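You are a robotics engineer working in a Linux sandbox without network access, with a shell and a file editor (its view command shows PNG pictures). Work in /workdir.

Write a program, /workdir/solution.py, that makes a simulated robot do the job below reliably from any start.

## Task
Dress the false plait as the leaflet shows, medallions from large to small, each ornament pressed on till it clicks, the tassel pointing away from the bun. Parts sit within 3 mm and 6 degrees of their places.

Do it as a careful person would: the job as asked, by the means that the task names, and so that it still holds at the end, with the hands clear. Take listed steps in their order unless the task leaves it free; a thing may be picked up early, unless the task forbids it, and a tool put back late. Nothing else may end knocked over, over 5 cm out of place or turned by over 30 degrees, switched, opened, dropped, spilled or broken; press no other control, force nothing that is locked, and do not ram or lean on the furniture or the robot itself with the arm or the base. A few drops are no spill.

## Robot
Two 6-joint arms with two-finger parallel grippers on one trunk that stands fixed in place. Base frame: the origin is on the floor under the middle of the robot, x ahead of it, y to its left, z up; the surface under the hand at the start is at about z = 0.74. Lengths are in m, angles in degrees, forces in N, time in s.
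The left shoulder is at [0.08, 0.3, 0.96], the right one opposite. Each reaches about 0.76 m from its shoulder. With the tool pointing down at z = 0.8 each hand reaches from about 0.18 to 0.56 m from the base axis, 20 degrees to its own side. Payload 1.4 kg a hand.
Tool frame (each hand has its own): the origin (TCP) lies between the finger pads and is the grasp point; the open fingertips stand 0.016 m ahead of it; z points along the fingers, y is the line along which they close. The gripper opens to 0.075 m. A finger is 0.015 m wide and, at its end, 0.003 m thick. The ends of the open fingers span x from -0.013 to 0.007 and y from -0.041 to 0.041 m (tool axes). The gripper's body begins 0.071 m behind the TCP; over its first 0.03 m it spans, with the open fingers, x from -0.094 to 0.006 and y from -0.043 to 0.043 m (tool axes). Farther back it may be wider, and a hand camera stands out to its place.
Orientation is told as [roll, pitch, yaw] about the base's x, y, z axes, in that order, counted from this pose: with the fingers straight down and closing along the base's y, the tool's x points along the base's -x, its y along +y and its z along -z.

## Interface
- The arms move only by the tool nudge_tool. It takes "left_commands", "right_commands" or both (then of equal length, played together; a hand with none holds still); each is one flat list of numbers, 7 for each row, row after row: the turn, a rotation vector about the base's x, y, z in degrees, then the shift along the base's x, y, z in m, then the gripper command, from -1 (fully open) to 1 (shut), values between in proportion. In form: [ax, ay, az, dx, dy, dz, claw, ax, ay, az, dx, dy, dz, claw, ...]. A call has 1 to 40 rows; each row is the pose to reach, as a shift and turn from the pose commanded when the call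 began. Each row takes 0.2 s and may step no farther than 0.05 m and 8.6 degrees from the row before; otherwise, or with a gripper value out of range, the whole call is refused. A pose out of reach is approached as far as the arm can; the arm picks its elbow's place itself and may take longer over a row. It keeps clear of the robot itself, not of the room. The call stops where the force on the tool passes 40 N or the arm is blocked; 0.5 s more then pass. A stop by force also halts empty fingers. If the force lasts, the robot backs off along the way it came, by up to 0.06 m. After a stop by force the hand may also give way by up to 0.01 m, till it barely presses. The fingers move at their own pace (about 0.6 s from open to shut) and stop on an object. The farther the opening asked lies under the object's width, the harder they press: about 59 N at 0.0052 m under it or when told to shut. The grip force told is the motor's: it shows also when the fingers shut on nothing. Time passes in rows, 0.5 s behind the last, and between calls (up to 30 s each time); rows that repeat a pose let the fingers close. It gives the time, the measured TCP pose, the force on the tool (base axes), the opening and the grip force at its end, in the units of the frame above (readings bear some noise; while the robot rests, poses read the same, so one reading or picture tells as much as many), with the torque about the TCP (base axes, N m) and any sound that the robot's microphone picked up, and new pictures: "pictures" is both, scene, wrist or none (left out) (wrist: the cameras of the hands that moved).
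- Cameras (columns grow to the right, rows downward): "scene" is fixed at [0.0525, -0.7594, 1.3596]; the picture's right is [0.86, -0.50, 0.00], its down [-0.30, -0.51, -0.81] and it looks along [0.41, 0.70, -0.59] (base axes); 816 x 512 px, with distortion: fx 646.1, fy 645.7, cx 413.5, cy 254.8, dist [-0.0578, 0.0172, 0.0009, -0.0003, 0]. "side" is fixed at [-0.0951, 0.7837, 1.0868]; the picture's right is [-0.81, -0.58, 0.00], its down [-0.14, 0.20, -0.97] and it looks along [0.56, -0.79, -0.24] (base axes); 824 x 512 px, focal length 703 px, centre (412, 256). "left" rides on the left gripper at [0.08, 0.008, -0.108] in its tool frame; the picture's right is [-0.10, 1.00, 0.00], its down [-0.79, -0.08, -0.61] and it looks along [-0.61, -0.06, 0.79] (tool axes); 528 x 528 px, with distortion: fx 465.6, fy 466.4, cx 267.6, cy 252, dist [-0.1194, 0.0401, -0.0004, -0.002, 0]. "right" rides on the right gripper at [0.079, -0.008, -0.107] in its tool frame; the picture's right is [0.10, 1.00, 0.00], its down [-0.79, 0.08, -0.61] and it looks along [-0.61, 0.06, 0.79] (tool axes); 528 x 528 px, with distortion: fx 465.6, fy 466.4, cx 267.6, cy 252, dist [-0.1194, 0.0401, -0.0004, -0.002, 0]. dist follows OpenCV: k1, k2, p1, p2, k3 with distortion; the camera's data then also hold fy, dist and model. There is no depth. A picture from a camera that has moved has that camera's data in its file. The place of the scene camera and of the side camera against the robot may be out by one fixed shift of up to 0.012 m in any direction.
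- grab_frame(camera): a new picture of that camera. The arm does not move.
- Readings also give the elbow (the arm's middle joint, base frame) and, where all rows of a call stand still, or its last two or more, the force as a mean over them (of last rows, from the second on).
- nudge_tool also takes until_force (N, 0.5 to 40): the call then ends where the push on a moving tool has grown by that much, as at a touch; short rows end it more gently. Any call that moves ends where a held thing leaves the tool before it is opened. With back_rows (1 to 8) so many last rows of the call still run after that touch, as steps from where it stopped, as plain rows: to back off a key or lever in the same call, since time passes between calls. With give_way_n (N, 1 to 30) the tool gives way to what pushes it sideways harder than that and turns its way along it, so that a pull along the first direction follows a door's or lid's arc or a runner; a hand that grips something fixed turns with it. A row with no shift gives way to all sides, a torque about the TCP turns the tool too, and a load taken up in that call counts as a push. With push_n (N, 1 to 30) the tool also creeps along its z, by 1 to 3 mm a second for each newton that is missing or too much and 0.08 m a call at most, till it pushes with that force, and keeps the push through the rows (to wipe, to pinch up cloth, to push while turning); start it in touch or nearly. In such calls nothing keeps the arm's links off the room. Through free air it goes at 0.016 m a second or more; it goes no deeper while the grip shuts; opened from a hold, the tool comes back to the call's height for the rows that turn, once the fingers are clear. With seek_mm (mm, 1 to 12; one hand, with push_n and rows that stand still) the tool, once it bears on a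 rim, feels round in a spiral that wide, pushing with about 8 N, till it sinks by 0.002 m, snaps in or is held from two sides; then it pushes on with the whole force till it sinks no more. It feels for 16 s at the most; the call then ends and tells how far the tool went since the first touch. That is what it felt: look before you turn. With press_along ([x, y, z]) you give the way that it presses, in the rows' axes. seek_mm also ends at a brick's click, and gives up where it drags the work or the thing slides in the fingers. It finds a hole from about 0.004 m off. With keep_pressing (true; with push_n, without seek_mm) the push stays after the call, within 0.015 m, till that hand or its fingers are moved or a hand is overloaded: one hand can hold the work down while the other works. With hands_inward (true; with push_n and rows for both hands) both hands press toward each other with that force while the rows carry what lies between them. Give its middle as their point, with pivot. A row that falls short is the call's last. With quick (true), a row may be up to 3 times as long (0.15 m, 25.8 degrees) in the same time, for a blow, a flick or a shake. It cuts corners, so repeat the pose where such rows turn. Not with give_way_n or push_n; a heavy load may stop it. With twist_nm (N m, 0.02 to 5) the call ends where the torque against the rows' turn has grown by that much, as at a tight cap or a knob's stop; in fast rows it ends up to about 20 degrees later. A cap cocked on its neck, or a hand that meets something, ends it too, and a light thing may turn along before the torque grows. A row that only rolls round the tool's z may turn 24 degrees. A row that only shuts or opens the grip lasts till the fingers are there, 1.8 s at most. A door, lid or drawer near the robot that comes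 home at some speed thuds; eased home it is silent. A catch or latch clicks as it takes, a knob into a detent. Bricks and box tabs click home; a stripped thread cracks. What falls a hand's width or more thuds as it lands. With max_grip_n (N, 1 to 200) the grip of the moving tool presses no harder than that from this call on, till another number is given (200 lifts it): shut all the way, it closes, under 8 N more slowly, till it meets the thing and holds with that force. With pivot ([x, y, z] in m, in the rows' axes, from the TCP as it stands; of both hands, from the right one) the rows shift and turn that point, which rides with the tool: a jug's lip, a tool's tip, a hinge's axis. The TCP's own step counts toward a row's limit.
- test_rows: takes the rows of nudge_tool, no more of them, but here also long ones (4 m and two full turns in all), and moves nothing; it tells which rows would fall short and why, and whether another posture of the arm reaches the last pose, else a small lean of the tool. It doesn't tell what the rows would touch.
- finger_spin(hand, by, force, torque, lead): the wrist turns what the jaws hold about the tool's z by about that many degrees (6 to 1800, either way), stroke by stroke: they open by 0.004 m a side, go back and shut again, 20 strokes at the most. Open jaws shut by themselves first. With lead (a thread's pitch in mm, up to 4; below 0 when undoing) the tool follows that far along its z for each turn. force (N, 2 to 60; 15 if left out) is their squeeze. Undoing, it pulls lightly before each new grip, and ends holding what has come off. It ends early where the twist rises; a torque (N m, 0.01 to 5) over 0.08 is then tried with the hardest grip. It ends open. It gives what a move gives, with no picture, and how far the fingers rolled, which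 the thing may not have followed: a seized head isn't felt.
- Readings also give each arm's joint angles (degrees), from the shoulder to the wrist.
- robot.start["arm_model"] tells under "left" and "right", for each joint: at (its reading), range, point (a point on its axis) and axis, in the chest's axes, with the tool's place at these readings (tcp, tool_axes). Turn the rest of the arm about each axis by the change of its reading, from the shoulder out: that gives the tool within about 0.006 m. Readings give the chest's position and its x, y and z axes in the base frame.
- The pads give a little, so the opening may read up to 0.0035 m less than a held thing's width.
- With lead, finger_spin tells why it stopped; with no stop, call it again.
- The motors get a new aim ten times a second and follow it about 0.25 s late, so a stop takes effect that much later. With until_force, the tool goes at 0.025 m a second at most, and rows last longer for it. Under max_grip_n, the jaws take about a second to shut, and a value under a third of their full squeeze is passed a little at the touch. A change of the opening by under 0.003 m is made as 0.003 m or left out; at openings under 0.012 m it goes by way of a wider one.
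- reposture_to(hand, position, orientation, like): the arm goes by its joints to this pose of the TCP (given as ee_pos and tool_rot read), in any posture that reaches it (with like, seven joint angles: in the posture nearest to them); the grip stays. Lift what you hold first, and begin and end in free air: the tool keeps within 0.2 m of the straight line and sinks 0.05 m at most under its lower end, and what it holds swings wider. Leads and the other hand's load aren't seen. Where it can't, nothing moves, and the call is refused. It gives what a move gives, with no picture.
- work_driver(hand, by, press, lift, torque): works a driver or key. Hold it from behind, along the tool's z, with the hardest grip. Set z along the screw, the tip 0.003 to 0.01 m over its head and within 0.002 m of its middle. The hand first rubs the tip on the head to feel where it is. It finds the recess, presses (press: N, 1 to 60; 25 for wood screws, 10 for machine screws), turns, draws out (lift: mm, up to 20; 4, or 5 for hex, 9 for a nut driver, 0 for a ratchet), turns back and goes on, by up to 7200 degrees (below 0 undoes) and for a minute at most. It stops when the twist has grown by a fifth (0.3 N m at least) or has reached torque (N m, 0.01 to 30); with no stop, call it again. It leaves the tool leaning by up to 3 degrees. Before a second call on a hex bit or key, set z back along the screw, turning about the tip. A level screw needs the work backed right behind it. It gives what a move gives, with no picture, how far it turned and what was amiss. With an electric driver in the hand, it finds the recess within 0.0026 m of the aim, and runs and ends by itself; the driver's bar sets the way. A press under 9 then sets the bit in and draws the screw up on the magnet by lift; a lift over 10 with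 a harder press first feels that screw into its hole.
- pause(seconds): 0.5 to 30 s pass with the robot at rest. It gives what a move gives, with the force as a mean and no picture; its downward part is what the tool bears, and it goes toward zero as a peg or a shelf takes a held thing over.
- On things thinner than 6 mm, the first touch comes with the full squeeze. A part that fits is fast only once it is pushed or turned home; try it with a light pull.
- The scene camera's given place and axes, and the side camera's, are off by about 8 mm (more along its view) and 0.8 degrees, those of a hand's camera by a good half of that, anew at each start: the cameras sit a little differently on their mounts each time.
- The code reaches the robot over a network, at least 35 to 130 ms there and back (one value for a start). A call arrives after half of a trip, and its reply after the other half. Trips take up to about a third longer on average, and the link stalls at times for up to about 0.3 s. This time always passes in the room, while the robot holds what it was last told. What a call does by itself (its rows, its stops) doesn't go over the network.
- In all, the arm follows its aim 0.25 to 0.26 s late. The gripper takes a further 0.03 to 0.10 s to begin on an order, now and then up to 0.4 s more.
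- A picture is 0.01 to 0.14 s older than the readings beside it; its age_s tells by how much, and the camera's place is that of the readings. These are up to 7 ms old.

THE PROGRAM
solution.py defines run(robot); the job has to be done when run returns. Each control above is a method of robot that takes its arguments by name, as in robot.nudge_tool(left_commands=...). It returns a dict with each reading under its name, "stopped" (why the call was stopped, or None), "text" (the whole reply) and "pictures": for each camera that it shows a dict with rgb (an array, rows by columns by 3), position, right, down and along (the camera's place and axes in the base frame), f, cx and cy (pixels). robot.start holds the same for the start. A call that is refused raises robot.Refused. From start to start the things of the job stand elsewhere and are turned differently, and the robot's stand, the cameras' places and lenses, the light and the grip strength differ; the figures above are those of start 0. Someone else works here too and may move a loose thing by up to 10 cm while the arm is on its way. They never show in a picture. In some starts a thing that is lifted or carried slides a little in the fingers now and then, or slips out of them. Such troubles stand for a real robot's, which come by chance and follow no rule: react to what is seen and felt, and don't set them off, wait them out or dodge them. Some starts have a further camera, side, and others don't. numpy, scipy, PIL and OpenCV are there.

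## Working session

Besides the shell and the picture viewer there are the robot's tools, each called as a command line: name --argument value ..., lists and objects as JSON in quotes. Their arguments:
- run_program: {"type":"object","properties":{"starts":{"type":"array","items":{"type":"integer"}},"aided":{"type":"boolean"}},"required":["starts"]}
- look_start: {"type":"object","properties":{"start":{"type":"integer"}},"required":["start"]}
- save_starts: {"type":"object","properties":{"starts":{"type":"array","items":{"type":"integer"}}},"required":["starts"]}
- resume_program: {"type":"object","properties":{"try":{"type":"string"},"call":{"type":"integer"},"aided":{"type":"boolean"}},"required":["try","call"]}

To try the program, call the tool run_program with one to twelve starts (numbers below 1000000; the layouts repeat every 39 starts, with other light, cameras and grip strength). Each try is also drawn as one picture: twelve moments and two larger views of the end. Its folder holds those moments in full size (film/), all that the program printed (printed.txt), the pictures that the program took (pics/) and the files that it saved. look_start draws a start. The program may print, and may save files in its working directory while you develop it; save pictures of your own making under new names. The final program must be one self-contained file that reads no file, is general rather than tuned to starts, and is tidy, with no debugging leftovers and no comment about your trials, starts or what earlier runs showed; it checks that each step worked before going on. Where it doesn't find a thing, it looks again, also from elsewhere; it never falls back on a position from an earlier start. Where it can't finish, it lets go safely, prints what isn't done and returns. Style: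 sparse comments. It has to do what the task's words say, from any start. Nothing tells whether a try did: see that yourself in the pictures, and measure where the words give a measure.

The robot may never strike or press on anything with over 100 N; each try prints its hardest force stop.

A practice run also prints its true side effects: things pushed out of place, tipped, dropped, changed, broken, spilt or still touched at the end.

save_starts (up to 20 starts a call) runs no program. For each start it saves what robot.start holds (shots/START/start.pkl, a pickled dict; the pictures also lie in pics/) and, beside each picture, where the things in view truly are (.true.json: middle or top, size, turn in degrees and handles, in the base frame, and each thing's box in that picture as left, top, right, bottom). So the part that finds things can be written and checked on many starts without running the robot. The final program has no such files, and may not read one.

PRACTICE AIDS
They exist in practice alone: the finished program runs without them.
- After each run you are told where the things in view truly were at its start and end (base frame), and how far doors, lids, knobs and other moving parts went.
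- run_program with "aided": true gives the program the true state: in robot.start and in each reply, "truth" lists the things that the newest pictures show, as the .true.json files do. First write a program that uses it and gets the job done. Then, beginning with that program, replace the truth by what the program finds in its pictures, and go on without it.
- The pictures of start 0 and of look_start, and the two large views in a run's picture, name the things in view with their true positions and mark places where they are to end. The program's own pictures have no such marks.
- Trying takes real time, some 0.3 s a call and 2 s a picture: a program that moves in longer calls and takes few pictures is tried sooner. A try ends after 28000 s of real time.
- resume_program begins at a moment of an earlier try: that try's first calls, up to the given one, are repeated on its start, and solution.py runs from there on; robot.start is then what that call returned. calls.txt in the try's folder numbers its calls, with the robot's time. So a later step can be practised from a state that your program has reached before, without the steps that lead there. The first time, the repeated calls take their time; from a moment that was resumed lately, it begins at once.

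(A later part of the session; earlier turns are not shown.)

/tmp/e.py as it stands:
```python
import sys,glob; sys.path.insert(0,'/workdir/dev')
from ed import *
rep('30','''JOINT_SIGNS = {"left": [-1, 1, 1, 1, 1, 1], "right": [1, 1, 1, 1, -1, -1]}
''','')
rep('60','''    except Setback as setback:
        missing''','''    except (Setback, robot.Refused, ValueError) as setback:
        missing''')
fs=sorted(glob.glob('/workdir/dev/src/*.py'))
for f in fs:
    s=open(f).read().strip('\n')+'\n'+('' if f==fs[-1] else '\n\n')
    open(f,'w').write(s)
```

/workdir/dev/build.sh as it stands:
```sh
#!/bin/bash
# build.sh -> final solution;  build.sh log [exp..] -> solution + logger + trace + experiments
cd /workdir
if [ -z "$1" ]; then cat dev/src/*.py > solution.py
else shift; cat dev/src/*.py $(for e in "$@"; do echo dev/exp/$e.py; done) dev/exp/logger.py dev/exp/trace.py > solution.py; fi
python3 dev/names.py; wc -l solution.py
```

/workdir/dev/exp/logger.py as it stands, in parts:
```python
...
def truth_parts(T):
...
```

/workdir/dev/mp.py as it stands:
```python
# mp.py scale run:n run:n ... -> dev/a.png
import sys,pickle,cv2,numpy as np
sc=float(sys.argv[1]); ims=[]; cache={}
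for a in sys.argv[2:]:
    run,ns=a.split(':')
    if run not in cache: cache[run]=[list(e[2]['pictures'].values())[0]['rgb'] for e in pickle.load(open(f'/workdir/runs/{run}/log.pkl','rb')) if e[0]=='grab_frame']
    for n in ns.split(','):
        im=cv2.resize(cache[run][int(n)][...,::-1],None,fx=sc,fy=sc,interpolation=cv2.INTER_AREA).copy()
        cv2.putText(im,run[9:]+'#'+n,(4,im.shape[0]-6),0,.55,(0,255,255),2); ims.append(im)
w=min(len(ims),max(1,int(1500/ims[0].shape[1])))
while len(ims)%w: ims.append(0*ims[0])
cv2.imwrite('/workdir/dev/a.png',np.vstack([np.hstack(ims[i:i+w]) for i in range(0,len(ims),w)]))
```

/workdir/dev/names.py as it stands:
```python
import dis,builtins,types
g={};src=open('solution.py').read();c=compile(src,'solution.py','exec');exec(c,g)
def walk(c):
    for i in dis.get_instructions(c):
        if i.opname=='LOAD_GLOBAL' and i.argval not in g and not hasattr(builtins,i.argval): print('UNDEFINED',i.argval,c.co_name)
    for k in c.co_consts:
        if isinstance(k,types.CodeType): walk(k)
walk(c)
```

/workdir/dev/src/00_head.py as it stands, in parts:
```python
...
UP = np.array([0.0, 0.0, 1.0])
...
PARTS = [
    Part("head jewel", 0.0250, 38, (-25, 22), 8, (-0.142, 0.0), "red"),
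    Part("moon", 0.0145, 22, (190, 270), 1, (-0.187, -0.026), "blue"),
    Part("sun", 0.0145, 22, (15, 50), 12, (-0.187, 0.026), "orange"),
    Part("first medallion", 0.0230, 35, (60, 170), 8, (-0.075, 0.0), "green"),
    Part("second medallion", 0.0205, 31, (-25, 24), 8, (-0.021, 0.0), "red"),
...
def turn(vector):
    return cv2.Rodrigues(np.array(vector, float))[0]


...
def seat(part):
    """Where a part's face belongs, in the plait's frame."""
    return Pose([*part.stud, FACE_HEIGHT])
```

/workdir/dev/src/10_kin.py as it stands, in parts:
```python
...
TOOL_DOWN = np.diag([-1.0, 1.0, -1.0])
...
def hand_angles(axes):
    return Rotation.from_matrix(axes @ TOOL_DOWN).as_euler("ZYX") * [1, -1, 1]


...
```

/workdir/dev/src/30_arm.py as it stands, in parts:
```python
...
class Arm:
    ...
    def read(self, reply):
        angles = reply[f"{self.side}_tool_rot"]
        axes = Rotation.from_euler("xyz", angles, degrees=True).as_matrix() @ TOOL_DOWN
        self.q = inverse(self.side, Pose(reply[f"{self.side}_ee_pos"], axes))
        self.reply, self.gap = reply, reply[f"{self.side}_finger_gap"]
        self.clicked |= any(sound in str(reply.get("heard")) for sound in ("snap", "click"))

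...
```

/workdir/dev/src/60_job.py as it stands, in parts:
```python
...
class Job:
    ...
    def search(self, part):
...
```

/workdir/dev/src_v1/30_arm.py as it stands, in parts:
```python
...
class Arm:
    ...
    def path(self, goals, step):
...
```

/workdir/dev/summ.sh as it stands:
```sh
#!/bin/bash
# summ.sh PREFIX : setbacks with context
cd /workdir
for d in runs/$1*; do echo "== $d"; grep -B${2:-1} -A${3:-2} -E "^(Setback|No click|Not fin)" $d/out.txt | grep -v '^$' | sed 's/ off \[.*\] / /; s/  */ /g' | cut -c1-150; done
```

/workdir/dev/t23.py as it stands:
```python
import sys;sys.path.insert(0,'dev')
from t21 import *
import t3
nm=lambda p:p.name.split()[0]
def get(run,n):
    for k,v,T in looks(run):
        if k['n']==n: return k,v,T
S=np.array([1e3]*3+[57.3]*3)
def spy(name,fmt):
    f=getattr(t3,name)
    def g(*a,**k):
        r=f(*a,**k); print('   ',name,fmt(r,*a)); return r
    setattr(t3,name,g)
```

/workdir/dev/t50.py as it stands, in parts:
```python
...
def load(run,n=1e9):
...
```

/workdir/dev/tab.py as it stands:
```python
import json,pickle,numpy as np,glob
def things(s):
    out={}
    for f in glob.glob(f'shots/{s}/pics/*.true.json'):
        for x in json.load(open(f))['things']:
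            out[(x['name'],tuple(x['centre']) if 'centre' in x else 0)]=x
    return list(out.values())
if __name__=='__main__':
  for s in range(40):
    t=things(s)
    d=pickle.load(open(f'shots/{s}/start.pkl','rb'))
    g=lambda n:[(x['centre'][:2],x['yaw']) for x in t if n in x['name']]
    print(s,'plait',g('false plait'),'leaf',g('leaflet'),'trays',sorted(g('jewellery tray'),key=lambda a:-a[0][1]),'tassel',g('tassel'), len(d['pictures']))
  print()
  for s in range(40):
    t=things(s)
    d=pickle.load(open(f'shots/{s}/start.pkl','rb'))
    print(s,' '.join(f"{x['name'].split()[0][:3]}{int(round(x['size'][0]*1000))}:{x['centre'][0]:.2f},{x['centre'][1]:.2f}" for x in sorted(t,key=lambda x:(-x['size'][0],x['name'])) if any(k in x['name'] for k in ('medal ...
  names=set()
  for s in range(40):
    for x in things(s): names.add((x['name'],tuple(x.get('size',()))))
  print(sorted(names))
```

```bash
cd /workdir; dev/build.sh >/dev/null; cat dev/exp/trace.py; sed 's/ off \[.*\] / /; s/  */ /g' runs/027_start393/out.txt | cut -c1-170 | sed -n 20,95p
```

```text
# ---- dev tracing
import time as _time, sys as _sys
_S = np.array([1e3] * 3 + [57.3] * 3); _T = {}; _G = {}
def _nm(t): return t if isinstance(t, str) else t.name.split()[0]
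def _truth():
    r = _G['job'].robot.last
    if 'truth' in r: _T.update(truth_parts(r['truth']))
    return _T
def _wrap(owner, name, after=None, before=None):
    f = owner[name] if isinstance(owner, dict) else getattr(owner, name)
    def g(*a, **k):
        c = before(*a, **k) if before else None
        r = f(*a, **k)
        if after: after(r, c, *a, **k)
        return r
    if isinstance(owner, dict): owner[name] = g
    else: setattr(owner, name, g)
_wrap(Job, '__init__', before=lambda s, r: _G.update(job=s, n=0) or setattr(s, 'robot', r))
def _pic(r, c, arm):
    _G['n'] += 1
    c = _G.pop('look', None)
    if c is None: return
    j = _G['job']; _truth(); q = inverse(arm.side, camera_pose(r) @ arm.given_mount.inverse())
    j.robot.note('look', n=_G['n'] - 1, side=arm.side, tool=vars(forward(arm.side, q + arm.offsets)[0].moved(arm.shift)), mount=vars(arm.mount), gap=arm.gap, dressed=len(j.dressed), q=q, offsets=arm.offsets.copy(),
                 map={_nm(t): vars(j.map[t]) for t in j.map.tilts}, **c)
    print(f'#{_G["n"] - 1}', end='')
_wrap(Arm, 'picture', _pic)
_wrap(Arm, 'look', before=lambda arm: _G.update(look=dict(by=_sys._getframe(2).f_code.co_name, hold=arm.load and dict(vars(arm.hold)))))
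def _ncall(): return sum(e[0] != "note" for e in _G["job"].robot.log) - 1
def _setback(s, msg): Exception.__init__(s, msg); msg == 'x' or print(f'\nSetback c{_ncall()}', str(msg)[:110])
Setback.__init__ = _setback
def _see(r, c, m, arm, t, s):
    if not r: return print('\nRejected plait')
    print(f'  see {_nm(t)} {s.support:.2f} jump', c[0], 'res', ((m[t](_f := s.pose.inverse()(c[1].p) if t is PLAIT else np.zeros(3)) - (arm.tool @ c[1].inverse() @ s.pose)(_f)) * 1e3).round(1), 'off', np.degrees(arm.offsets).round(1), (arm.shift * 1e3).round(), 'TILTED' if np.any(m.tilts[t]) else '')
_wrap(Map, 'see', _see, lambda m, arm, t, s: (((s.pose - m[t]) * _S).round(1) if t in m else 'new', arm.tool))
def _plan(r, c, pl, part, *a):
    print(f'plan {_nm(part)} call {sum(e[0] != "note" for e in _G["job"].robot.log) - 1}', r.arm.side, np.degrees(hand_angles((pl.map[part] @ r.grasp).R)).round(), r.rest and r.rest.p)
_wrap(Planner, 'plan', _plan)
def _held(r, c, arm, view): print('  held change', (((arm.tool @ arm.hold) - (arm.tool @ c)) * _S).round(1), 'pinch in part', (arm.hold.inverse()(PINCH) * 1e3).round(1), 'gap %.1f' % (arm.gap * 1e3 - 2e3 * arm.load.radius))
_wrap(Arm, 'see_load', _held, lambda arm, *a: arm.hold)
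_miss = lambda arm, goal, point, *a: ((arm.tool(point) - goal(point)) * 1e3).round(1)
_wrap(Arm, 'settle', lambda r, c, *a: print('  settle', c[0], '->', _miss(*a), len(a[0].robot.log) - c[1]), lambda *a: (_miss(*a), len(a[0].robot.log)))
_wrap(Arm, 'press', lambda r, c, arm, goal: print('  press' if r else 'No click', _miss(arm, goal, arm.hold(FOOT)), r, len(arm.robot.log) - c), lambda *a: len(a[0].robot.log))
def _send(r, c, arm, *a, **k):
    for l in arm.robot.last['text'].split('\n'):
        if 'out of reach' in l or l.startswith('stopped') or l.startswith('heard') and l != 'heard: snap': print('  !', l[:200])
_wrap(Arm, 'send', _send)
def _done(r, c, j, part):
    T = _truth()
    if part in T and 'plait' in T: print('true', _nm(part), (((T['plait'] @ seat(part)).inverse() @ T[part] - Pose()) * _S).round(1), T[part].raw['tilt'])
_wrap(Job, 'dress', _done)
_wrap(Job, 'misfits', lambda r, c, *a: r and print('Misfits', {_nm(p): (np.reshape(x, (-1, 2)) * [1e3, 57.3]).round(1).tolist() for p, x in r.items()}))
 press [ 0.7 0.1 -0.5] True 4
#13 see plait 92.00 jump [-0.2 0.3 0.5 -0. 0. -0.1] res [ 0.2 -0. -0.3] 
 see head 0.97 jump [-0.5 0.1 0.8 -0.1 -0.3 0.3] res [-0.1 -0. 0.1] 
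true head [-0. 0.5 0.2 0. 0. 0. ] 0
#14#15 see sun 0.98 jump new res [ 0.1 -0.1 -0.3] 
 see first 0.96 jump new res [-0. -0. 0.1] 
 see second 0.97 jump new res [ 0.1 -0. -0.1] 
 see fourth 0.97 jump new res [-0.1 0. 0.2] 
 see fifth 0.86 jump new res [ 0. -0. -0.1] 
#16#17#18 see moon 0.94 jump new res [ 0.2 0.1 -0.4] 
plan moon call 58 right [14. 20. 0.] None
#19 see moon 0.95 jump [-1. -1.1 6.4 0.2 1.9 -0.2] res [ 0.4 -0.1 -0.4] 
#20 see moon 0.95 jump [-0.1 1.5 1.8 0.5 1.8 0.8] res [ 0.5 -0.2 -0.4] 
 settle [-1. 1.2 -0. ] -> [ 0.5 -0.3 0.2] 1
 settle [-0.4 0.2 3. ] -> [0.3 1.2 2.3] 6
#21 held change [ 0. 0.7 0.6 -0.1 0.2 1.9] pinch in part [ 0.6 0.5 -2.1] gap -1.7
 see plait 67.00 jump [-0. -2.9 -0.9 0.4 0.2 -0.2] res [ 0.2 0.6 -0.3] 
#22 held change [-0.1 -0.1 0.1 -0. -0.1 -0. ] pinch in part [ 0.5 0.6 -2.2] gap -1.7
 see plait 44.00 jump [-0.6 1.2 -0. 0. -0.3 0.3] res [0.4 0. 0. ] 
#23 held change [-0.1 -0. 0.1 0.1 0. 0.1] pinch in part [ 0.5 0.7 -2.3] gap -1.7
 see plait 39.00 jump [ 1. -1. -2.8 0.9 -0.3 0.2] res [0. 0.7 0. ] 
 settle [-2.5 -1.9 2.6] -> [-0.2 -0.3 -0.2] 5
 settle [-0.2 -0.3 5.3] -> [-0.2 -0.6 1.5] 5
No click [ 0.4 -0.7 2.6] False 8
#24 held change [-0.1 -0. 0.1 0. -0.4 -0.1] pinch in part [ 0.5 0.7 -2.4] gap -1.7
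 see plait 61.00 jump [ 0.5 0.2 -0.2 0.4 -1.1 0.1] res [1.2 0.6 0.3] 
#25 held change [-0.1 -0. 0.1 0.1 -0. -0. ] pinch in part [ 0.5 0.8 -2.5] gap -1.7
 see plait 38.00 jump [ 0.9 -0. 0.4 -0.1 -0.2 0.2] res [ 0.1 -0. 0. ] 
#26 held change [-0.1 -0. 0.1 0. 0.1 0.1] pinch in part [ 0.4 0.9 -2.5] gap -1.7
 see plait 29.00 jump [-1.7 0.2 1.5 -0.5 -0.2 -0.5] res [-0. -0.5 0.1] 
 settle [-0.9 -2.3 3.8] -> [-0.3 -0.4 0.1] 4
 settle [-0.3 -0.4 5.6] -> [-0.4 -0.8 1.2] 5
No click [-0.5 -0.5 2.2] False 8

Setback c119 the moon did not click
plan moon call 123 right [-32. 12. 0.] None
#27 see moon 0.98 jump [-1.8 -2.6 -0.6 -0.4 0.4 0.3] res [ 0.1 -0.1 -0.1] 
#28 see moon 0.98 jump [-0.8 0.4 1.5 -0.7 0.4 -0.3] res [ 0.3 -0.1 -0.4] 
 settle [-2.3 0.7 -0. ] -> [-0.5 0.1 0.1] 1
 settle [-0.1 0.9 3.2] -> [0.6 0.6 1.3] 6
#29 held change [0.5 0.3 0.5 0.2 0.4 0.7] pinch in part [ 0.5 -0.2 -3.6] gap -1.3
 see plait 118.00 jump [-0.7 2.1 -0.2 0.4 0.7 0.3] res [-0.2 0.1 -0.6] 
#30 held change [-0.1 0. 0.1 0.1 -0.1 -0. ] pinch in part [ 0.5 -0.2 -3.6] gap -1.3
 see plait 104.00 jump [ 0.4 0.3 -0.6 0.1 0.4 0.1] res [-0.2 0. -0.1] 
#31 held change [-0.1 0. 0. -0.1 0. -0.1] pinch in part [ 0.6 -0.1 -3.7] gap -1.3
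 see plait 90.00 jump [-0.2 -0.1 -0.4 0. 0.2 -0. ] res [-0.1 0. 0. ] 
 settle [-2.3 -1.7 1. ] -> [ 0.7 0.4 -0.6] 4
 settle [0.7 0.4 4.9] -> [-0.5 -0.3 0.8] 3
No click [-1.3 1.1 1.8] False 8
#32 held change [-0.1 0. 0.1 -0.3 -0.4 0.1] pinch in part [ 0.6 -0.1 -3.7] gap -1.3
 see plait 110.00 jump [ 0.5 -0.7 0.5 0.1 0.2 -0.1] res [ 0.1 0. -0.6] 
#33 held change [-0.1 0. 0. 0.2 -0. 0.1] pinch in part [ 0.6 0. -3.8] gap -1.3
 see plait 102.00 jump [-0.5 0.8 -0.5 0.1 0.1 0.2] res [ 0.1 0. -0.1] 
#34 held change [-0. 0. 0.1 -0.1 -0.1 -0. ] pinch in part [ 0.6 0.1 -3.8] gap -1.3
 see plait 87.00 jump [-0.1 -0.6 -0.6 0. 0.3 -0.2] res [-0.2 0.1 0.2] 
 settle [-0.7 -1.4 3.2] -> [-0.7 0. 0.6] 3
 settle [-0.7 0. 6.1] -> [0.1 0.5 1.3] 5
 press [ 2.1 -0.6 -3.3] True 3
#35 see plait 144.00 jump [ 0.4 0.2 -0.1 0.1 0.1 0.1] res [ 0. 0. -0.2] 
 see moon 0.98 jump [-0.2 -0.1 1.2 -0. 0.1 -0.3] res [ 0. -0. -0.1] 
true moon [-0.5 0.3 0.2 0. 0. 0. ] 0
plan sun call 178 left [-19. 20. 0.] None
#36 see sun 0.98 jump [ 0.3 -2. 1.4 0.3 0.2 0.1] res [-0.1 0.1 0.1] 
#37 see sun 0.98 jump [-0.4 -0.8 -0.4 0.4 0. 0.4] res [ 0.1 0. -0. ] 
 settle [-0.3 0.5 -0. ] -> [-0.3 0.5 -0. ] 0
 settle [0.5 0. 2.9] -> [-0.2 0.7 -0.7] 2
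#38 held change [-0.1 -0.1 0. -0.1 -0.2 0.4] pinch in part [-0.3 -0.3 -4.4] gap -1.3
 see plait 137.00 jump [ 1. 5.5 -1.7 0. 0.5 0.7] res [-0.3 -0.2 -0. ] 
#39 held change [-0. 0. 0. -0. -0. -0.] pinch in part [-0.3 -0.3 -4.5] gap -1.3
 see plait 91.00 jump [-0.6 -0.7 0.3 -0.1 0.2 -0. ] res [-0.1 -0. 0. ] 
#40 held change [-0. 0. 0. -0.1 0.1 0. ] pinch in part [-0.3 -0.3 -4.5] gap -1.3
 see plait 72.00 jump [-0.9 -0.3 0.5 -0. 0.2 -0.1] res [ 0.1 -0.1 -0.1] 
 settle [-1.7 1.8 2.8] -> [0.3 0.6 0.6] 3
 settle [0.3 0.6 6.1] -> [-0.4 0.6 0.5] 2
 press [ 0. 0.6 -0.3] True 4
#41 see plait 108.00 jump [ 0.8 0.3 0.2 -0. -0. 0.1] res [ 0. -0. -0.1] 
```

```bash
cd /workdir; dev/summ.sh 027_start423 8 22
```

```text
== runs/027_start423
true fifth [ 0. -0.9 0.2 0. 0. 0. ] 0
plan tassel call 322 right [78. 12. 0.] None
#68 see tassel 0.98 jump [-0.4 -4.7 1.1 -0.5 0.2 -0.5] res [ 0.1 0.9 -1.4] 
#69 see tassel 0.98 jump [-0.6 0.4 1.4 -0.4 0.1 -0.1] res [ 0.1 0.1 -0.3] 
 settle [1.1 0.5 0. ] -> [1. 0.1 0.1] 2
 settle [ 2.7 -0.1 2.7] -> [-0.5 0.3 -0.4] 4
 ! stopped in row 11 (right hand): the held thing left the tool; the commanded pose is now the measured one
Setback c337 stopped in row 11 (right hand): the held thing left the tool; the commanded pose is now the measured one
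#70 see tassel 0.96 jump [ 29.5 4.1 -65.1 3.6 -0.1 -10.1] res [-1.7 -0.2 2.6] 
plan tassel call 341 right [51. 27. 0.] None
#71 see tassel 0.97 jump [ 2.2 -0.8 0.3 3.6 -0. 0.2] res [-0.4 -0.5 0.6] 
#72 see tassel 0.96 jump [ 0.7 1.8 -0.6 3.2 -0.1 0.5] res [-0.9 -1.4 1.3] 
 settle [ 2.4 -0.4 -0. ] -> [-0.4 -0.7 -0.6] 1
 settle [1. 0.1 2.9] -> [ 0.8 0.3 -0.2] 5
#73 held change [-0.2 -0.7 -1.5 2.2 0.9 -4.6] pinch in part [-1.2 0.6 -1.9] gap -1.2
 see plait 119.00 jump [-2.4 -3.6 -6. -1.1 0.2 0.2] res [-0.1 -0.6 -0.4] 
#74 held change [ 0. 0. -0. 0. -0.2 -0.1] pinch in part [-1.2 0.5 -1.9] gap -1.2
#75 held change [ 0. 0. -0.1 -0. -0.4 0.1] pinch in part [-1.1 0.5 -1.9] gap -1.2
 see plait 129.00 jump [-0.9 0.4 2.7 0. 0. 0.2] res [ 0.2 0.2 -0.8] 
#76 held change [ 0. 0. -0. -0.3 0.4 0. ] pinch in part [-1.1 0.5 -1.8] gap -1.2
 see plait 68.00 jump [-0.4 0. -2.5 -0.5 0.3 0. ] res [-0.2 -0.4 -0.1] 
#77 held change [ 0. 0. 0. 0. 0. -0.] pinch in part [-1.1 0.5 -1.8] gap -1.2
 settle [0.2 1.9 4.2] -> [ 0.4 0.4 -0.5] 5
 settle [0.4 0.4 5. ] -> [ 1. -0.9 4.5] 5
 press [-0.6 -2.2 1.1] True 3
#78 see plait 141.00 jump [ 0.3 -0. -0.2 -0.2 0. -0.1] res [ 0. -0.1 -0.2] 
 see tassel 0.97 jump [ 0.5 1.4 0.3 0. -0.4 -0.1] res [-0. -0.1 0.1] 
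true tassel [ 0. -0.9 0.2 0. 0. 0. ] 0
#79 see plait 142.00 jump [-0. -0.1 -0.3 -0.2 0. -0. ] res [ 0. -0.1 -0.2] 
 see fourth 0.96 jump [ 1. -0. -0.4 0.4 -0.6 -1.3] res [-0.2 -0.8 0.5] 
```

```bash
cd /workdir; cat dev/t34.py; cd dev; python3 t34.py 027_start393 82 98; python3 t34.py 027_start393 108 120;  python3 t34.py 027_start393 143 175
```

```text
# true pose of the current part relative to its seat for each call between two pictures
import sys;sys.path.insert(0,'dev')
from t23 import *
run,a,b=sys.argv[1],int(sys.argv[2]),int(sys.argv[3])
log=pickle.load(open(f'runs/{run}/log.pkl','rb')); n=-1; T={}; call=-1
for i,e in enumerate(log):
    if e[0]=='note':
        if e[1]=='look': k=e[2]; n=k['n']
        continue
    call+=1
    r=e[2]
    if isinstance(r,str): print(r); continue
    if 'truth' in r: T.update(truth_parts(r['truth']))
    if a<=n<b and 'time_s' in r and 'left_ee_pos' in r:
        part=PARTS[int(sys.argv[4])] if len(sys.argv)>4 else PARTS[min(8,k['dressed'])]; sd=k['side']
        q=inverse(sd,Pose(r[sd+'_ee_pos'],Rotation.from_euler('xyz',r[sd+'_tool_rot'],degrees=True).as_matrix()@TOOL_DOWN))
        print(call,e[0][:5],((T[part]-T['plait']@seat(part))*S).round(1)[[0,1,2,5]],'tilt',T[part].raw['tilt'],'pl',(T['plait'].p[:2]*1e3).round(1),'q',np.degrees(q).round(1),'F',np.round(r[sd+'_ft_force']),'%.1f'%(r[sd+'_finger_gap']*1e3),r.get('heard') or '')Traceback (most recent call last):
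  File "/workdir/dev/t34.py", line 3, in <module>
    from t23 import *
  File "/workdir/dev/t23.py", line 2, in <module>
    from t21 import *
  File "/workdir/dev/t21.py", line 3, in <module>
    from t3 import *
  File "/workdir/dev/t3.py", line 4, in <module>
    np.set_printoptions(precision=2,suppress=True,linewidth=200)
    ^^
NameError: name 'np' is not defined
Traceback (most recent call last):
  File "/workdir/dev/t34.py", line 3, in <module>
    from t23 import *
  File "/workdir/dev/t23.py", line 2, in <module>
    from t21 import *
  File "/workdir/dev/t21.py", line 3, in <module>
    from t3 import *
  File "/workdir/dev/t3.py", line 4, in <module>
    np.set_printoptions(precision=2,suppress=True,linewidth=200)
    ^^
NameError: name 'np' is not defined
Traceback (most recent call last):
  File "/workdir/dev/t34.py", line 3, in <module>
    from t23 import *
  File "/workdir/dev/t23.py", line 2, in <module>
    from t21 import *
  File "/workdir/dev/t21.py", line 3, in <module>
    from t3 import *
  File "/workdir/dev/t3.py", line 4, in <module>
    np.set_printoptions(precision=2,suppress=True,linewidth=200)
    ^^
NameError: name 'np' is not defined
```

```bash
cd /workdir; python3 dev/t34.py 027_start393 23 24; echo; python3 dev/t34.py 027_start393 26 27; echo;  python3 dev/t34.py 027_start393 31 32; echo; python3 dev/t34.py 027_start393 34 35; python3 dev/mp.py 0.9 027_start393:21,23,26,29,31,34
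```

```text
79 nudge [-4.7 -2.5  8.2  0. ] tilt 1 pl [ 450. -147.] q [ 45.2  48.2 -13.5 -54.   -9.7 -29. ] F [ 0. -1. -1.] 27.3 
80 nudge [-4.7 -2.5  9.2  0. ] tilt 1 pl [ 450. -147.] q [ 45.3  48.3 -13.6 -54.   -9.7 -29. ] F [ 0. -1.  0.] 27.3 
81 nudge [-4.7 -2.5  9.2  0. ] tilt 1 pl [ 450. -147.] q [ 45.3  48.2 -13.4 -54.1 -10.  -29.1] F [1. 1. 0.] 27.3 
82 nudge [-3.7 -2.5  9.2  0. ] tilt 1 pl [ 450. -147.] q [ 45.4  48.2 -13.4 -54.3 -10.1 -29.1] F [-1. -1.  0.] 27.3 
83 nudge [-2.7 -2.5  9.2  0. ] tilt 1 pl [ 450. -147.] q [ 45.4  48.2 -13.5 -54.2 -10.3 -29.1] F [-0.  0. -0.] 27.3 
84 nudge [-3.7 -3.5  5.2  0. ] tilt 1 pl [ 450. -147.] q [ 45.4  48.6 -13.4 -54.5 -10.3 -29. ] F [-0.  1. -0.] 27.3 
85 nudge [-3.7 -2.5  5.2  0. ] tilt 1 pl [ 450. -147.] q [ 45.4  48.6 -13.4 -54.5 -10.3 -29. ] F [-2. -1.  0.] 27.3 
86 nudge [-3.7 -2.5  5.2  0. ] tilt 1 pl [ 450. -147.] q [ 45.4  48.6 -13.4 -54.5 -10.3 -29.1] F [-1. -2.  0.] 27.3 
87 nudge [-3.7 -2.5  5.2  0. ] tilt 1 pl [ 450. -147.] q [ 45.4  48.6 -13.4 -54.6 -10.2 -29. ] F [-1. -1.  0.] 27.3 
88 nudge [-2.7 -2.5  5.2  0. ] tilt 1 pl [ 450. -147.] q [ 45.4  48.7 -13.5 -54.6 -10.2 -29. ] F [-2. -2.  0.] 27.3 
89 nudge [-2.7 -2.5  5.2  0. ] tilt 1 pl [ 450. -147.] q [ 45.4  48.6 -12.5 -55.6 -10.  -29.1] F [-2. -1. 14.] 27.3 
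90 nudge [-2.7 -2.5  5.2  0. ] tilt 1 pl [ 450. -147.] q [ 45.3  48.6 -12.4 -55.8  -9.9 -29. ] F [-1. -0. 18.] 27.3 
91 nudge [-2.7 -2.5  5.2  0. ] tilt 1 pl [ 450. -147.] q [ 45.4  48.6 -12.2 -55.9  -9.9 -29.1] F [-1.  0. 20.] 27.3 
92 nudge [-2.7 -2.5  5.2  0. ] tilt 1 pl [ 450. -147.] q [ 45.3  48.7 -12.2 -55.9  -9.8 -29.1] F [-2. -0. 21.] 27.3 
93 nudge [-2.7 -2.5  5.2  0. ] tilt 1 pl [ 450. -147.] q [ 45.4  48.7 -11.8 -56.   -9.8 -29.1] F [-1. -0. 24.] 27.3 
94 nudge [-2.7 -2.5  5.2  0. ] tilt 1 pl [ 450. -147.] q [ 45.4  49.  -11.7 -56.   -9.7 -29.1] F [-1.  1. 27.] 27.3 
95 repos [-2.7 -2.5  5.2  0. ] tilt 1 pl [ 450. -147.] q [ 45.3  48.3 -12.4 -55.7 -10.1 -29.1] F [-1. -0.  6.] 27.3 
96 repos [-2.7 -2.5  5.2  0. ] tilt 1 pl [ 450. -147.] q [ 45.3  48.2 -12.5 -55.6 -10.3 -29.1] F [-1. -0.  1.] 27.3 
97 nudge [-30.7  -9.5  49.2   0. ] tilt 0 pl [ 450. -147.] q [ 46.9  39.7  -8.1 -50.8 -10.2 -30.7] F [-1. -0. -1.] 27.3 

103 nudge [-3.7 -1.5 11.2  0. ] tilt 0 pl [ 450. -147.] q [ 45.1  48.1 -13.7 -53.9  -9.2 -28.7] F [ 2.  0. -0.] 27.3 
104 nudge [-3.7 -1.5 11.2  0. ] tilt 0 pl [ 450. -147.] q [ 45.1  48.  -13.7 -54.1  -9.2 -28.7] F [ 0. -0. -0.] 27.3 
105 nudge [-3.7 -2.5  9.2  0. ] tilt 0 pl [ 450. -147.] q [ 45.2  48.2 -13.7 -54.1  -9.4 -28.7] F [-1. -1.  0.] 27.3 
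106 nudge [-2.7 -2.5  9.2  0. ] tilt 0 pl [ 450. -147.] q [ 45.2  48.3 -13.7 -54.1  -9.7 -28.8] F [ 0. -1.  0.] 27.3 
107 nudge [-3.7 -3.5  5.2  0. ] tilt 1 pl [ 450. -147.] q [ 45.1  48.8 -13.7 -54.3  -9.7 -28.8] F [-2. -2. -0.] 27.3 
108 nudge [-3.7 -2.5  5.2  0. ] tilt 1 pl [ 450. -147.] q [ 45.1  48.8 -13.7 -54.3  -9.5 -28.7] F [-2. -1. -0.] 27.3 
109 nudge [-3.7 -2.5  5.2  0. ] tilt 1 pl [ 450. -147.] q [ 45.1  48.7 -13.6 -54.5  -9.4 -28.7] F [-2. -1.  1.] 27.3 
110 nudge [-3.7 -2.5  5.2  0. ] tilt 1 pl [ 450. -147.] q [ 45.1  48.7 -13.6 -54.5  -9.4 -28.7] F [-1. -1. -0.] 27.3 
111 nudge [-3.7 -2.5  5.2  0. ] tilt 1 pl [ 450. -147.] q [ 45.1  48.8 -13.6 -54.5  -9.4 -28.7] F [ 0. -0.  0.] 27.3 
112 nudge [-3.7 -2.5  5.2  0. ] tilt 0 pl [ 450. -147.] q [ 45.2  48.9 -13.2 -54.9  -9.3 -28.7] F [ 1.  1. 15.] 27.3 
113 nudge [-3.7 -2.5  5.2  0. ] tilt 0 pl [ 450. -147.] q [ 45.1  49.1 -13.2 -54.9  -9.3 -28.8] F [-0.  0. 18.] 27.3 
114 nudge [-3.7 -2.5  5.2  0. ] tilt 0 pl [ 450. -147.] q [ 45.2  49.  -13.  -55.2  -9.1 -28.7] F [-1. -0. 20.] 27.3 
115 nudge [-3.7 -2.5  5.2  0. ] tilt 0 pl [ 450. -147.] q [ 45.3  49.1 -12.6 -55.2  -9.2 -28.8] F [ 0.  0. 23.] 27.3 
116 nudge [-3.7 -2.5  5.2  0. ] tilt 0 pl [ 450. -147.] q [ 45.2  49.1 -12.5 -55.3  -9.1 -28.7] F [-0.  0. 26.] 27.3 
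117 nudge [-3.7 -2.5  5.2  0. ] tilt 1 pl [ 450. -147.] q [ 45.3  49.2 -12.4 -55.3  -9.1 -28.8] F [-1. -1. 27.] 27.3 
118 repos [-3.7 -2.5  5.2  0. ] tilt 1 pl [ 450. -147.] q [ 45.2  48.5 -12.9 -55.2  -9.3 -28.7] F [-1.  0.  5.] 27.3 
119 repos [-3.7 -2.5  5.2  0. ] tilt 1 pl [ 450. -147.] q [ 45.1  48.5 -13.1 -55.1  -9.5 -28.7] F [-1.  0.  1.] 27.3 
120 nudge [ -18.7 -499.5  -18.8   -3. ] tilt 1 pl [ 450. -147.] q [-27.2  30.5  26.  -74.4  12.4  37.2] F [ 0. -1.  0.] 27.3 
121 nudge [ -16.7 -498.5  -27.8   -3. ] tilt 1 pl [ 450. -147.] q [-26.9  32.1  26.1 -76.2  12.   37.2] F [1. 1. 4.] 27.3 
122 nudge [ -16.7 -498.5  -27.8   -3. ] tilt 0 pl [ 450. -147.] q [-26.9  32.1  26.1 -76.   12.3  37.1] F [ 1. -0.  4.] 36.3 
123 nudge [ -16.7 -498.5  -27.8   -3. ] tilt 0 pl [ 450. -147.] q [-27.   25.1  23.4 -66.3  12.3  37.1] F [-0.  0.  0.] 36.3 
124 nudge [ -16.7 -498.5  -27.8   -3. ] tilt 0 pl [ 450. -147.] q [-25.3  25.5  17.2 -57.8  -1.1  -6.1] F [ 1. -2. -0.] 45.2 

144 nudge [-3.7  0.5  9.2  0. ] tilt 1 pl [ 450. -147.] q [ 43.9  57.  -30.7 -31.9 -11.7 -72.4] F [ 3.  2. -0.] 27.7 
145 nudge [-3.7  0.5  9.2  0. ] tilt 1 pl [ 450. -147.] q [ 43.9  57.1 -30.9 -31.7 -11.7 -72.4] F [-0. -0. -0.] 27.7 
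146 nudge [-3.7  0.5  9.2  0. ] tilt 1 pl [ 450. -147.] q [ 43.9  57.1 -30.8 -31.8 -11.7 -72.4] F [-2. -2. -0.] 27.7 
147 nudge [-1.7  1.5  9.2  0. ] tilt 1 pl [ 450. -147.] q [ 43.9  57.  -30.7 -32.3 -11.9 -72.4] F [ 0.  1. -0.] 27.7 
148 nudge [-1.7  1.5  9.2  0. ] tilt 1 pl [ 450. -147.] q [ 43.8  57.1 -30.8 -32.3 -11.9 -72.5] F [-2. -3. -0.] 27.7 
149 nudge [-2.7  1.5  5.2  0. ] tilt 1 pl [ 450. -147.] q [ 43.7  57.5 -30.9 -32.3 -11.7 -72.4] F [-2. -1. -1.] 27.7 
150 nudge [-3.7  2.5  5.2  0. ] tilt 1 pl [ 450. -147.] q [ 43.7  57.5 -30.8 -32.3 -11.3 -72.4] F [-3. -2. -0.] 27.7 
151 nudge [-3.7  2.5  5.2  0. ] tilt 0 pl [ 450. -147.] q [ 43.8  57.6 -30.2 -33.  -11.1 -72.5] F [ 3.  3. 16.] 27.7 
152 nudge [-3.7  2.5  5.2  0. ] tilt 0 pl [ 450. -147.] q [ 43.8  57.5 -29.9 -33.3 -11.1 -72.4] F [ 2.  3. 19.] 27.7 
153 nudge [-3.7  2.5  5.2  0. ] tilt 0 pl [ 450. -147.] q [ 43.8  57.6 -29.8 -33.3 -11.2 -72.4] F [ 0.  1. 20.] 27.7 
154 nudge [-3.7  2.5  5.2  0. ] tilt 1 pl [ 450. -147.] q [ 43.8  57.8 -30.  -33.2 -11.1 -72.4] F [-1.  0. 22.] 27.7 
155 nudge [-3.7  2.5  5.2  0. ] tilt 1 pl [ 450. -147.] q [ 43.9  57.8 -29.7 -33.2 -11.1 -72.4] F [-0. -1. 24.] 27.7 
156 nudge [-3.7  2.5  5.2  0. ] tilt 1 pl [ 450. -147.] q [ 43.9  57.9 -29.6 -33.3 -11.1 -72.5] F [-0. -1. 26.] 27.7 
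157 repos [-3.7  2.5  5.2  0. ] tilt 1 pl [ 450. -147.] q [ 43.9  57.3 -30.2 -32.9 -11.2 -72.5] F [2. 1. 4.] 27.7 
158 repos [-3.7  2.5  5.2  0. ] tilt 1 pl [ 450. -147.] q [ 43.9  57.1 -30.  -33.1 -11.2 -72.4] F [-0. -1. -0.] 27.7 
159 nudge [-26.7  15.5  47.2   0. ] tilt 1 pl [ 450. -147.] q [ 46.7  53.2 -32.6 -25.7 -11.5 -75.1] F [ 1.  2. -1.] 27.7 

165 nudge [-2.7  1.5 12.2  0. ] tilt 1 pl [ 450. -147.] q [ 43.4  57.1 -31.5 -31.4 -10.9 -71.9] F [ 1.  2. -1.] 27.7 
166 nudge [-2.7  2.5 11.2  0. ] tilt 1 pl [ 450. -147.] q [ 43.4  57.1 -31.3 -31.6 -10.7 -71.9] F [ 1.  1. -0.] 27.7 
167 nudge [-3.7  1.5 10.2  0. ] tilt 1 pl [ 450. -147.] q [ 43.5  57.2 -31.4 -31.5 -10.7 -71.9] F [-3. -2. -1.] 27.7 
168 nudge [-3.7  0.5  5.2  0. ] tilt 1 pl [ 450. -147.] q [ 43.6  57.8 -31.5 -31.4 -10.9 -71.9] F [ 0. -1. -1.] 27.7 
169 nudge [-3.7  0.5  5.2  0. ] tilt 1 pl [ 450. -147.] q [ 43.6  57.8 -31.3 -31.8 -11.  -71.9] F [ 1.  2. -0.] 27.7 
170 nudge [-3.7  0.5  5.2  0. ] tilt 1 pl [ 450. -147.] q [ 43.5  57.8 -31.3 -31.8 -11.  -71.9] F [-1.  0. -0.] 27.7 
171 nudge [-2.7  0.5  5.2  0. ] tilt 1 pl [ 450. -147.] q [ 43.5  57.8 -31.3 -31.8 -11.  -72. ] F [-0. -2.  0.] 27.7 
172 nudge [-1.7  1.5  5.2  0. ] tilt 1 pl [ 450. -147.] q [ 43.6  57.8 -31.4 -32.  -11.  -71.9] F [ 1.  1. -0.] 27.7 
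173 nudge [0.3 0.5 0.2 0. ] tilt 1 pl [ 450. -147.] q [ 43.4  58.2 -30.2 -33.8 -11.3 -71.9] F [-1. -1. 12.] 27.7 snap
174 repos [0.3 0.5 0.2 0. ] tilt 1 pl [ 450. -147.] q [ 43.5  57.9 -30.1 -33.8 -11.4 -72. ] F [1. 0. 2.] 27.7 
175 repos [0.3 0.5 0.2 0. ] tilt 1 pl [ 450. -147.] q [ 43.5  57.8 -30.1 -33.7 -11.4 -72. ] F [-0. -1.  1.] 27.7 
176 nudge [0.3 0.5 0.2 0. ] tilt 0 pl [ 450. -147.] q [ 43.5  57.8 -30.1 -33.7 -11.4 -72. ] F [-1.  0.  0.] 35.9 
177 nudge [0.3 0.5 0.2 0. ] tilt 0 pl [ 450. -147.] q [ 43.3  55.7 -36.1 -25.3 -11.4 -71.8] F [3. 2. 0.] 35.9 
```

View /workdir/dev/a.png

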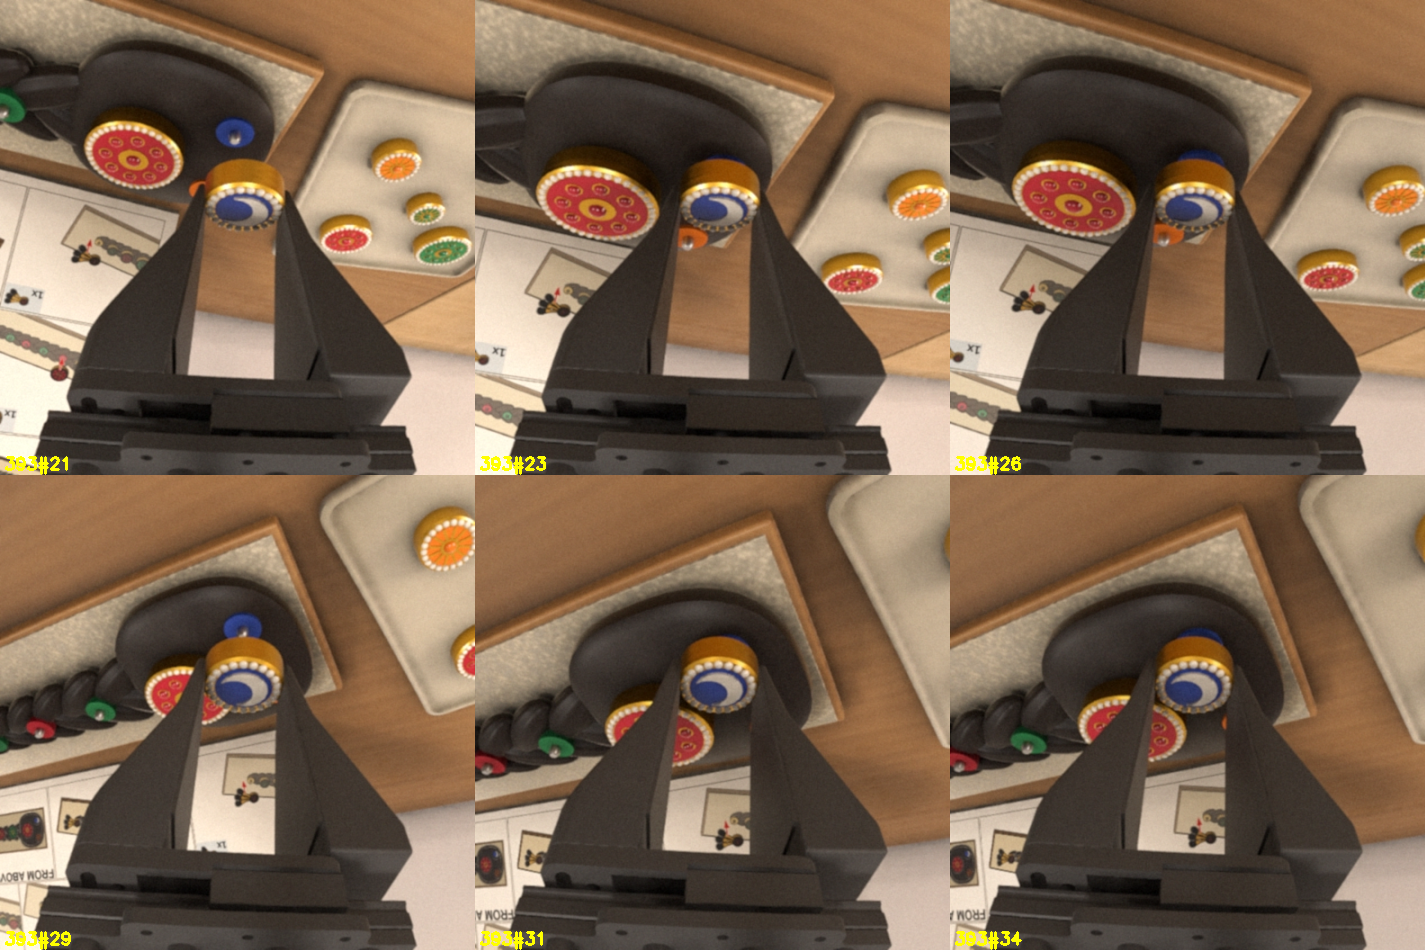

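```bash
cd /workdir; cat > dev/t60.py <<'EOF'
import glob,re,numpy as np
np.set_printoptions(precision=2,suppress=True,linewidth=200)
rows=[]
for d in sorted(glob.glob('runs/02[1567]_*')+glob.glob('runs/02[89]_*')+glob.glob('runs/03*')):
    try: L=open(d+'/out.txt').read().split('\n')
    except: continue
    for l in L:
        m=re.search(r'plan (\w+) call \d+ (\w+) \[(.*?)\]',l)
        if m: name,side=m[1],m[2]; yaw,lean,_=np.radians([float(x) for x in m[3].split()])
        m=re.search(r'(press|No click) \[(.*?)\] (\w+) (\d+)',l)
        if m:
            x,y,z=[float(v) for v in m[2].split()]
            a=x*np.cos(yaw)+y*np.sin(yaw); b=-x*np.sin(yaw)+y*np.cos(yaw)
            rows.append((d[5:],name,side,np.degrees(lean),a,b,z,m[3]=='True',int(m[4])))
ok=[r for r in rows if r[7]]
print(len(ok),len(rows)-len(ok))
for lo,hi in((-30,15),(15,24),(24,35),(35,50)):
    A=np.array([r[3:7] for r in ok if lo<r[3]<=hi]); 
    print(lo,hi,len(A),'mean',A.mean(0),'sd',A.std(0),'corr',np.corrcoef(A[:,1],A[:,3])[0,1],'slope',np.polyfit(A[:,3],A[:,1],1))
for n in 'head moon sun first second third fourth fifth tassel'.split():
    A=np.array([r[3:7] for r in ok if r[1]==n]); print(n,len(A),A.mean(0),A.std(0))
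for r in rows:
    if not r[7]: print(r[:3],np.array(r[3:7]),r[8])
EOF
python3 dev/t60.py
```

```text
424 4
-30 15 88 mean [11.45 -0.33  0.13  0.49] sd [2.02 0.89 0.58 0.91] corr -0.4981765459270236 slope [-0.49 -0.09]
15 24 236 mean [20.    0.26 -0.09  0.23] sd [0.   0.84 0.59 0.83] corr -0.70497735812861 slope [-0.71  0.42]
24 35 90 mean [27.82  0.68  0.05 -0.13] sd [2.21 1.07 0.7  0.74] corr -0.5773228816281915 slope [-0.83  0.57]
35 50 10 mean [39.2   1.09  0.03 -0.16] sd [1.47 1.02 0.42 0.31] corr -0.6211359467198778 slope [-2.01  0.76]
head 48 [23.69  0.08  0.21  0.03] [8.35 0.76 0.45 0.41]
moon 48 [21.73  1.65  0.38 -1.11] [5.76 1.15 0.78 0.66]
sun 48 [19.15 -0.15 -0.    0.97] [2.88 0.53 0.57 0.48]
first 48 [19.38  0.73 -0.22 -0.28] [4.52 0.53 0.38 0.52]
second 48 [21.62  0.31 -0.23  0.41] [5.38 0.67 0.63 0.54]
third 46 [22.89  0.34  0.07 -0.3 ] [6.79 0.61 0.49 0.43]
fourth 46 [20.41  0.12 -0.21  0.34] [5.58 0.63 0.52 0.56]
fifth 46 [21.    0.06 -0.25  0.55] [4.25 0.64 0.61 0.53]
tassel 46 [13.02 -0.99  0.13  1.21] [3.87 0.68 0.65 0.46]
('025_start238', 'second', 'left') [34.   -0.   -1.06  0.2 ] 5
('027_start393', 'moon', 'right') [20.    0.22 -0.78  2.6 ] 8
('027_start393', 'moon', 'right') [20.   -0.61 -0.36  2.2 ] 8
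('027_start393', 'moon', 'right') [12.   -1.69  0.24  1.8 ] 8
```

```bash
cd /workdir; head -12 dev/t3.py dev/t21.py dev/t23.py | cut -c1-220; grep -n "def truth_parts" -A22 dev/exp/logger.py
```

```text
==> dev/t3.py <==
import sys,pickle,time,glob;sys.path.insert(0,'dev')
from tab import things
for f in sorted(glob.glob('dev/src/[012]*.py')): exec(compile(open(f).read(),f,'exec'))
np.set_printoptions(precision=2,suppress=True,linewidth=200)
def truth_parts(T):
    out={}
    for x in T:
        n=x['name']
        if 'centre' not in x: continue
        c=np.array(x['centre'],float)
        if 'tassel' in n: p=TASSEL; c-=.021*circle(np.radians(x['yaw']))
        elif 'moon' in n: p=MOON

==> dev/t21.py <==
# held part: error of sighting and of pre-grasp estimate, relative to the plait, in ray coordinates
import sys;sys.path.insert(0,'dev')
from t3 import *
exec(open('dev/exp/logger.py').read().split('_run = run')[0])
P=lambda d: Pose(d['p'],d['R'])
def looks(run):
    log=pickle.load(open(f'runs/{run}/log.pkl','rb')); T={}
    for i,e in enumerate(log):
        if e[0]=='note' and e[1]=='look':
            r=log[i-1][2]; T.update(truth_parts(r['truth']) if 'truth' in r else {}); k=e[2]
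            v=View(r['pictures'][k['side']],P(k['tool'])@P(k['mount']))
            for h in finger_hulls(k['gap']): v.hide(P(k['tool'])(h))

==> dev/t23.py <==
import sys;sys.path.insert(0,'dev')
from t21 import *
import t3
nm=lambda p:p.name.split()[0]
def get(run,n):
    for k,v,T in looks(run):
        if k['n']==n: return k,v,T
S=np.array([1e3]*3+[57.3]*3)
def spy(name,fmt):
    f=getattr(t3,name)
    def g(*a,**k):
        r=f(*a,**k); print('   ',name,fmt(r,*a)); return r
19:def truth_parts(T):
20-    out = {}
21-    for x in (T['things'] if isinstance(T, dict) else T):
22-        n = x['name']
23-        if 'centre' not in x: continue
24-        c = np.array(x['centre'], float)
25-        if n == 'false plait': out['plait'] = level([c[0], c[1], PAD_Z], np.radians(x['yaw'])); continue
26-        if 'tassel' in n: p = TASSEL; c -= .021 * circle(np.radians(x['yaw']))
27-        elif 'moon' in n: p = MOON
28-        elif 'sun' in n: p = PARTS[2]
29-        elif 'head' in n: p = PARTS[0]
30-        elif 'medallion' in n: p = min(PARTS[3:8], key=lambda p: abs(2 * p.radius - x['size'][0]))
31-        else: continue
32-        c[2] = x['foot_top_z'][0] + FACE_HEIGHT
33-        out[p] = level(c, np.radians(x['yaw'])); out[p].raw = x
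34-    return out
35-_run = run
36-def run(robot):
37-    import contextlib
38-    robot = Logged(robot); err = ''
39-    with open('out.txt', 'w') as f, contextlib.redirect_stdout(f):
40-        try: _run(robot)
41-        except Exception: err = traceback.format_exc(); print(err)
```

```bash
cd /workdir; cat > dev/t61.py <<'EOF'
# believed minus true place of the held part's foot, relative to the stud, at hover and at first touch
import sys;sys.path.insert(0,'dev')
from t23 import *
import re
rows=[]
for d in sorted(glob.glob('runs/02[156789]_*')+glob.glob('runs/03*')):
    try: L=open(d+'/out.txt').read().split('\n'); log=pickle.load(open(d+'/log.pkl','rb'))
    except Exception: continue
    calls=[e for e in log if e[0]!='note']
    pics=[i for i,e in enumerate(calls) if e[0]=='grab_frame']
    T={};TT=[]
    for e in calls:
        if isinstance(e[2],dict) and 'truth' in e[2]: T={**T,**truth_parts(e[2]['truth'])}
        TT.append(T)
    st=[]
    for l in L:
        m=re.search(r'plan (\w+) call \d+ (\w+) \[(.*?)\]',l)
        if m: name,side=m[1],m[2]; part=[p for p in PARTS if nm(p)==name][0]
        for m in re.finditer(r'#(\d+)',l): n=int(m[1]); st=[]
        m=re.search(r'settle .*-> \[(.*?)\] (\d+)',l)
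        if m: st.append((np.array(m[1].split(),float),int(m[2])))
        m=re.search(r'(press|No click) \[(.*?)\] (\w+) (\d+)',l)
        if m and len(st)==2:
            i=pics[n]+st[0][1]; j=i+st[1][1]; r=calls[i][2]
            yaw,lean,_=hand_angles(Rotation.from_euler('xyz',r[side+'_tool_rot'],degrees=True).as_matrix()@TOOL_DOWN)
            R=turn(-yaw*UP)
            tr=[(TT[k][part]-TT[k]['plait']@seat(part))[:3]*1e3 for k in (i,j)]
            rows.append(dict(run=d[5:],name=name,side=side,lean=np.degrees(lean),err=R@(st[0][0]+[0,0,6.5]-tr[0]),true=R@tr[0],true2=R@tr[1],bel2=R@(st[1][0]+[0,0,1]),after=R@np.array(m[2].split(),float),ok=m[3]=='True',n=n))
pickle.dump(rows,open('dev/t61.pkl','wb'))
EOF
python3 dev/t61.py; cat > dev/t62.py <<'EOF'
import pickle,numpy as np,sys
np.set_printoptions(precision=2,suppress=True,linewidth=200)
rows=[r for r in pickle.load(open('dev/t61.pkl','rb')) if r['run']>=(sys.argv[1] if sys.argv[1:] else '')]
for n in 'head moon sun first second third fourth fifth tassel'.split():
    R=[r for r in rows if r['name']==n]; A=np.array([r['err'] for r in R]); B=np.array([r['true'] for r in R])
    ang=np.radians([r['lean']+35 for r in R]); rng=A[:,0]*np.sin(ang)-A[:,2]*np.cos(ang); per=A[:,0]*np.cos(ang)+A[:,2]*np.sin(ang)
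    print(n.ljust(7),len(A),'err',A.mean(0),A.std(0),'range %.2f %.2f perp %.2f %.2f'%(rng.mean(),rng.std(),per.mean(),per.std()),'true',B.mean(0),B.std(0),'max',np.hypot(*B[:,:2].T).max().round(1),'on pin',sum(r['true2'][2]>4 for r in R))
EOF
python3 dev/t62.py
```

```text
Traceback (most recent call last):
  File "/workdir/dev/t61.py", line 25, in <module>
    yaw,lean,_=hand_angles(Rotation.from_euler('xyz',r[side+'_tool_rot'],degrees=True).as_matrix()@TOOL_DOWN)
                                                     ~^^^^^^^^^^^^^^^^^^
KeyError: 'left_tool_rot'
Traceback (most recent call last):
  File "/workdir/dev/t62.py", line 3, in <module>
    rows=[r for r in pickle.load(open('dev/t61.pkl','rb')) if r['run']>=(sys.argv[1] if sys.argv[1:] else '')]
                                 ~~~~^^^^^^^^^^^^^^^^^^^^
FileNotFoundError: [Errno 2] No such file or directory: 'dev/t61.pkl'
```

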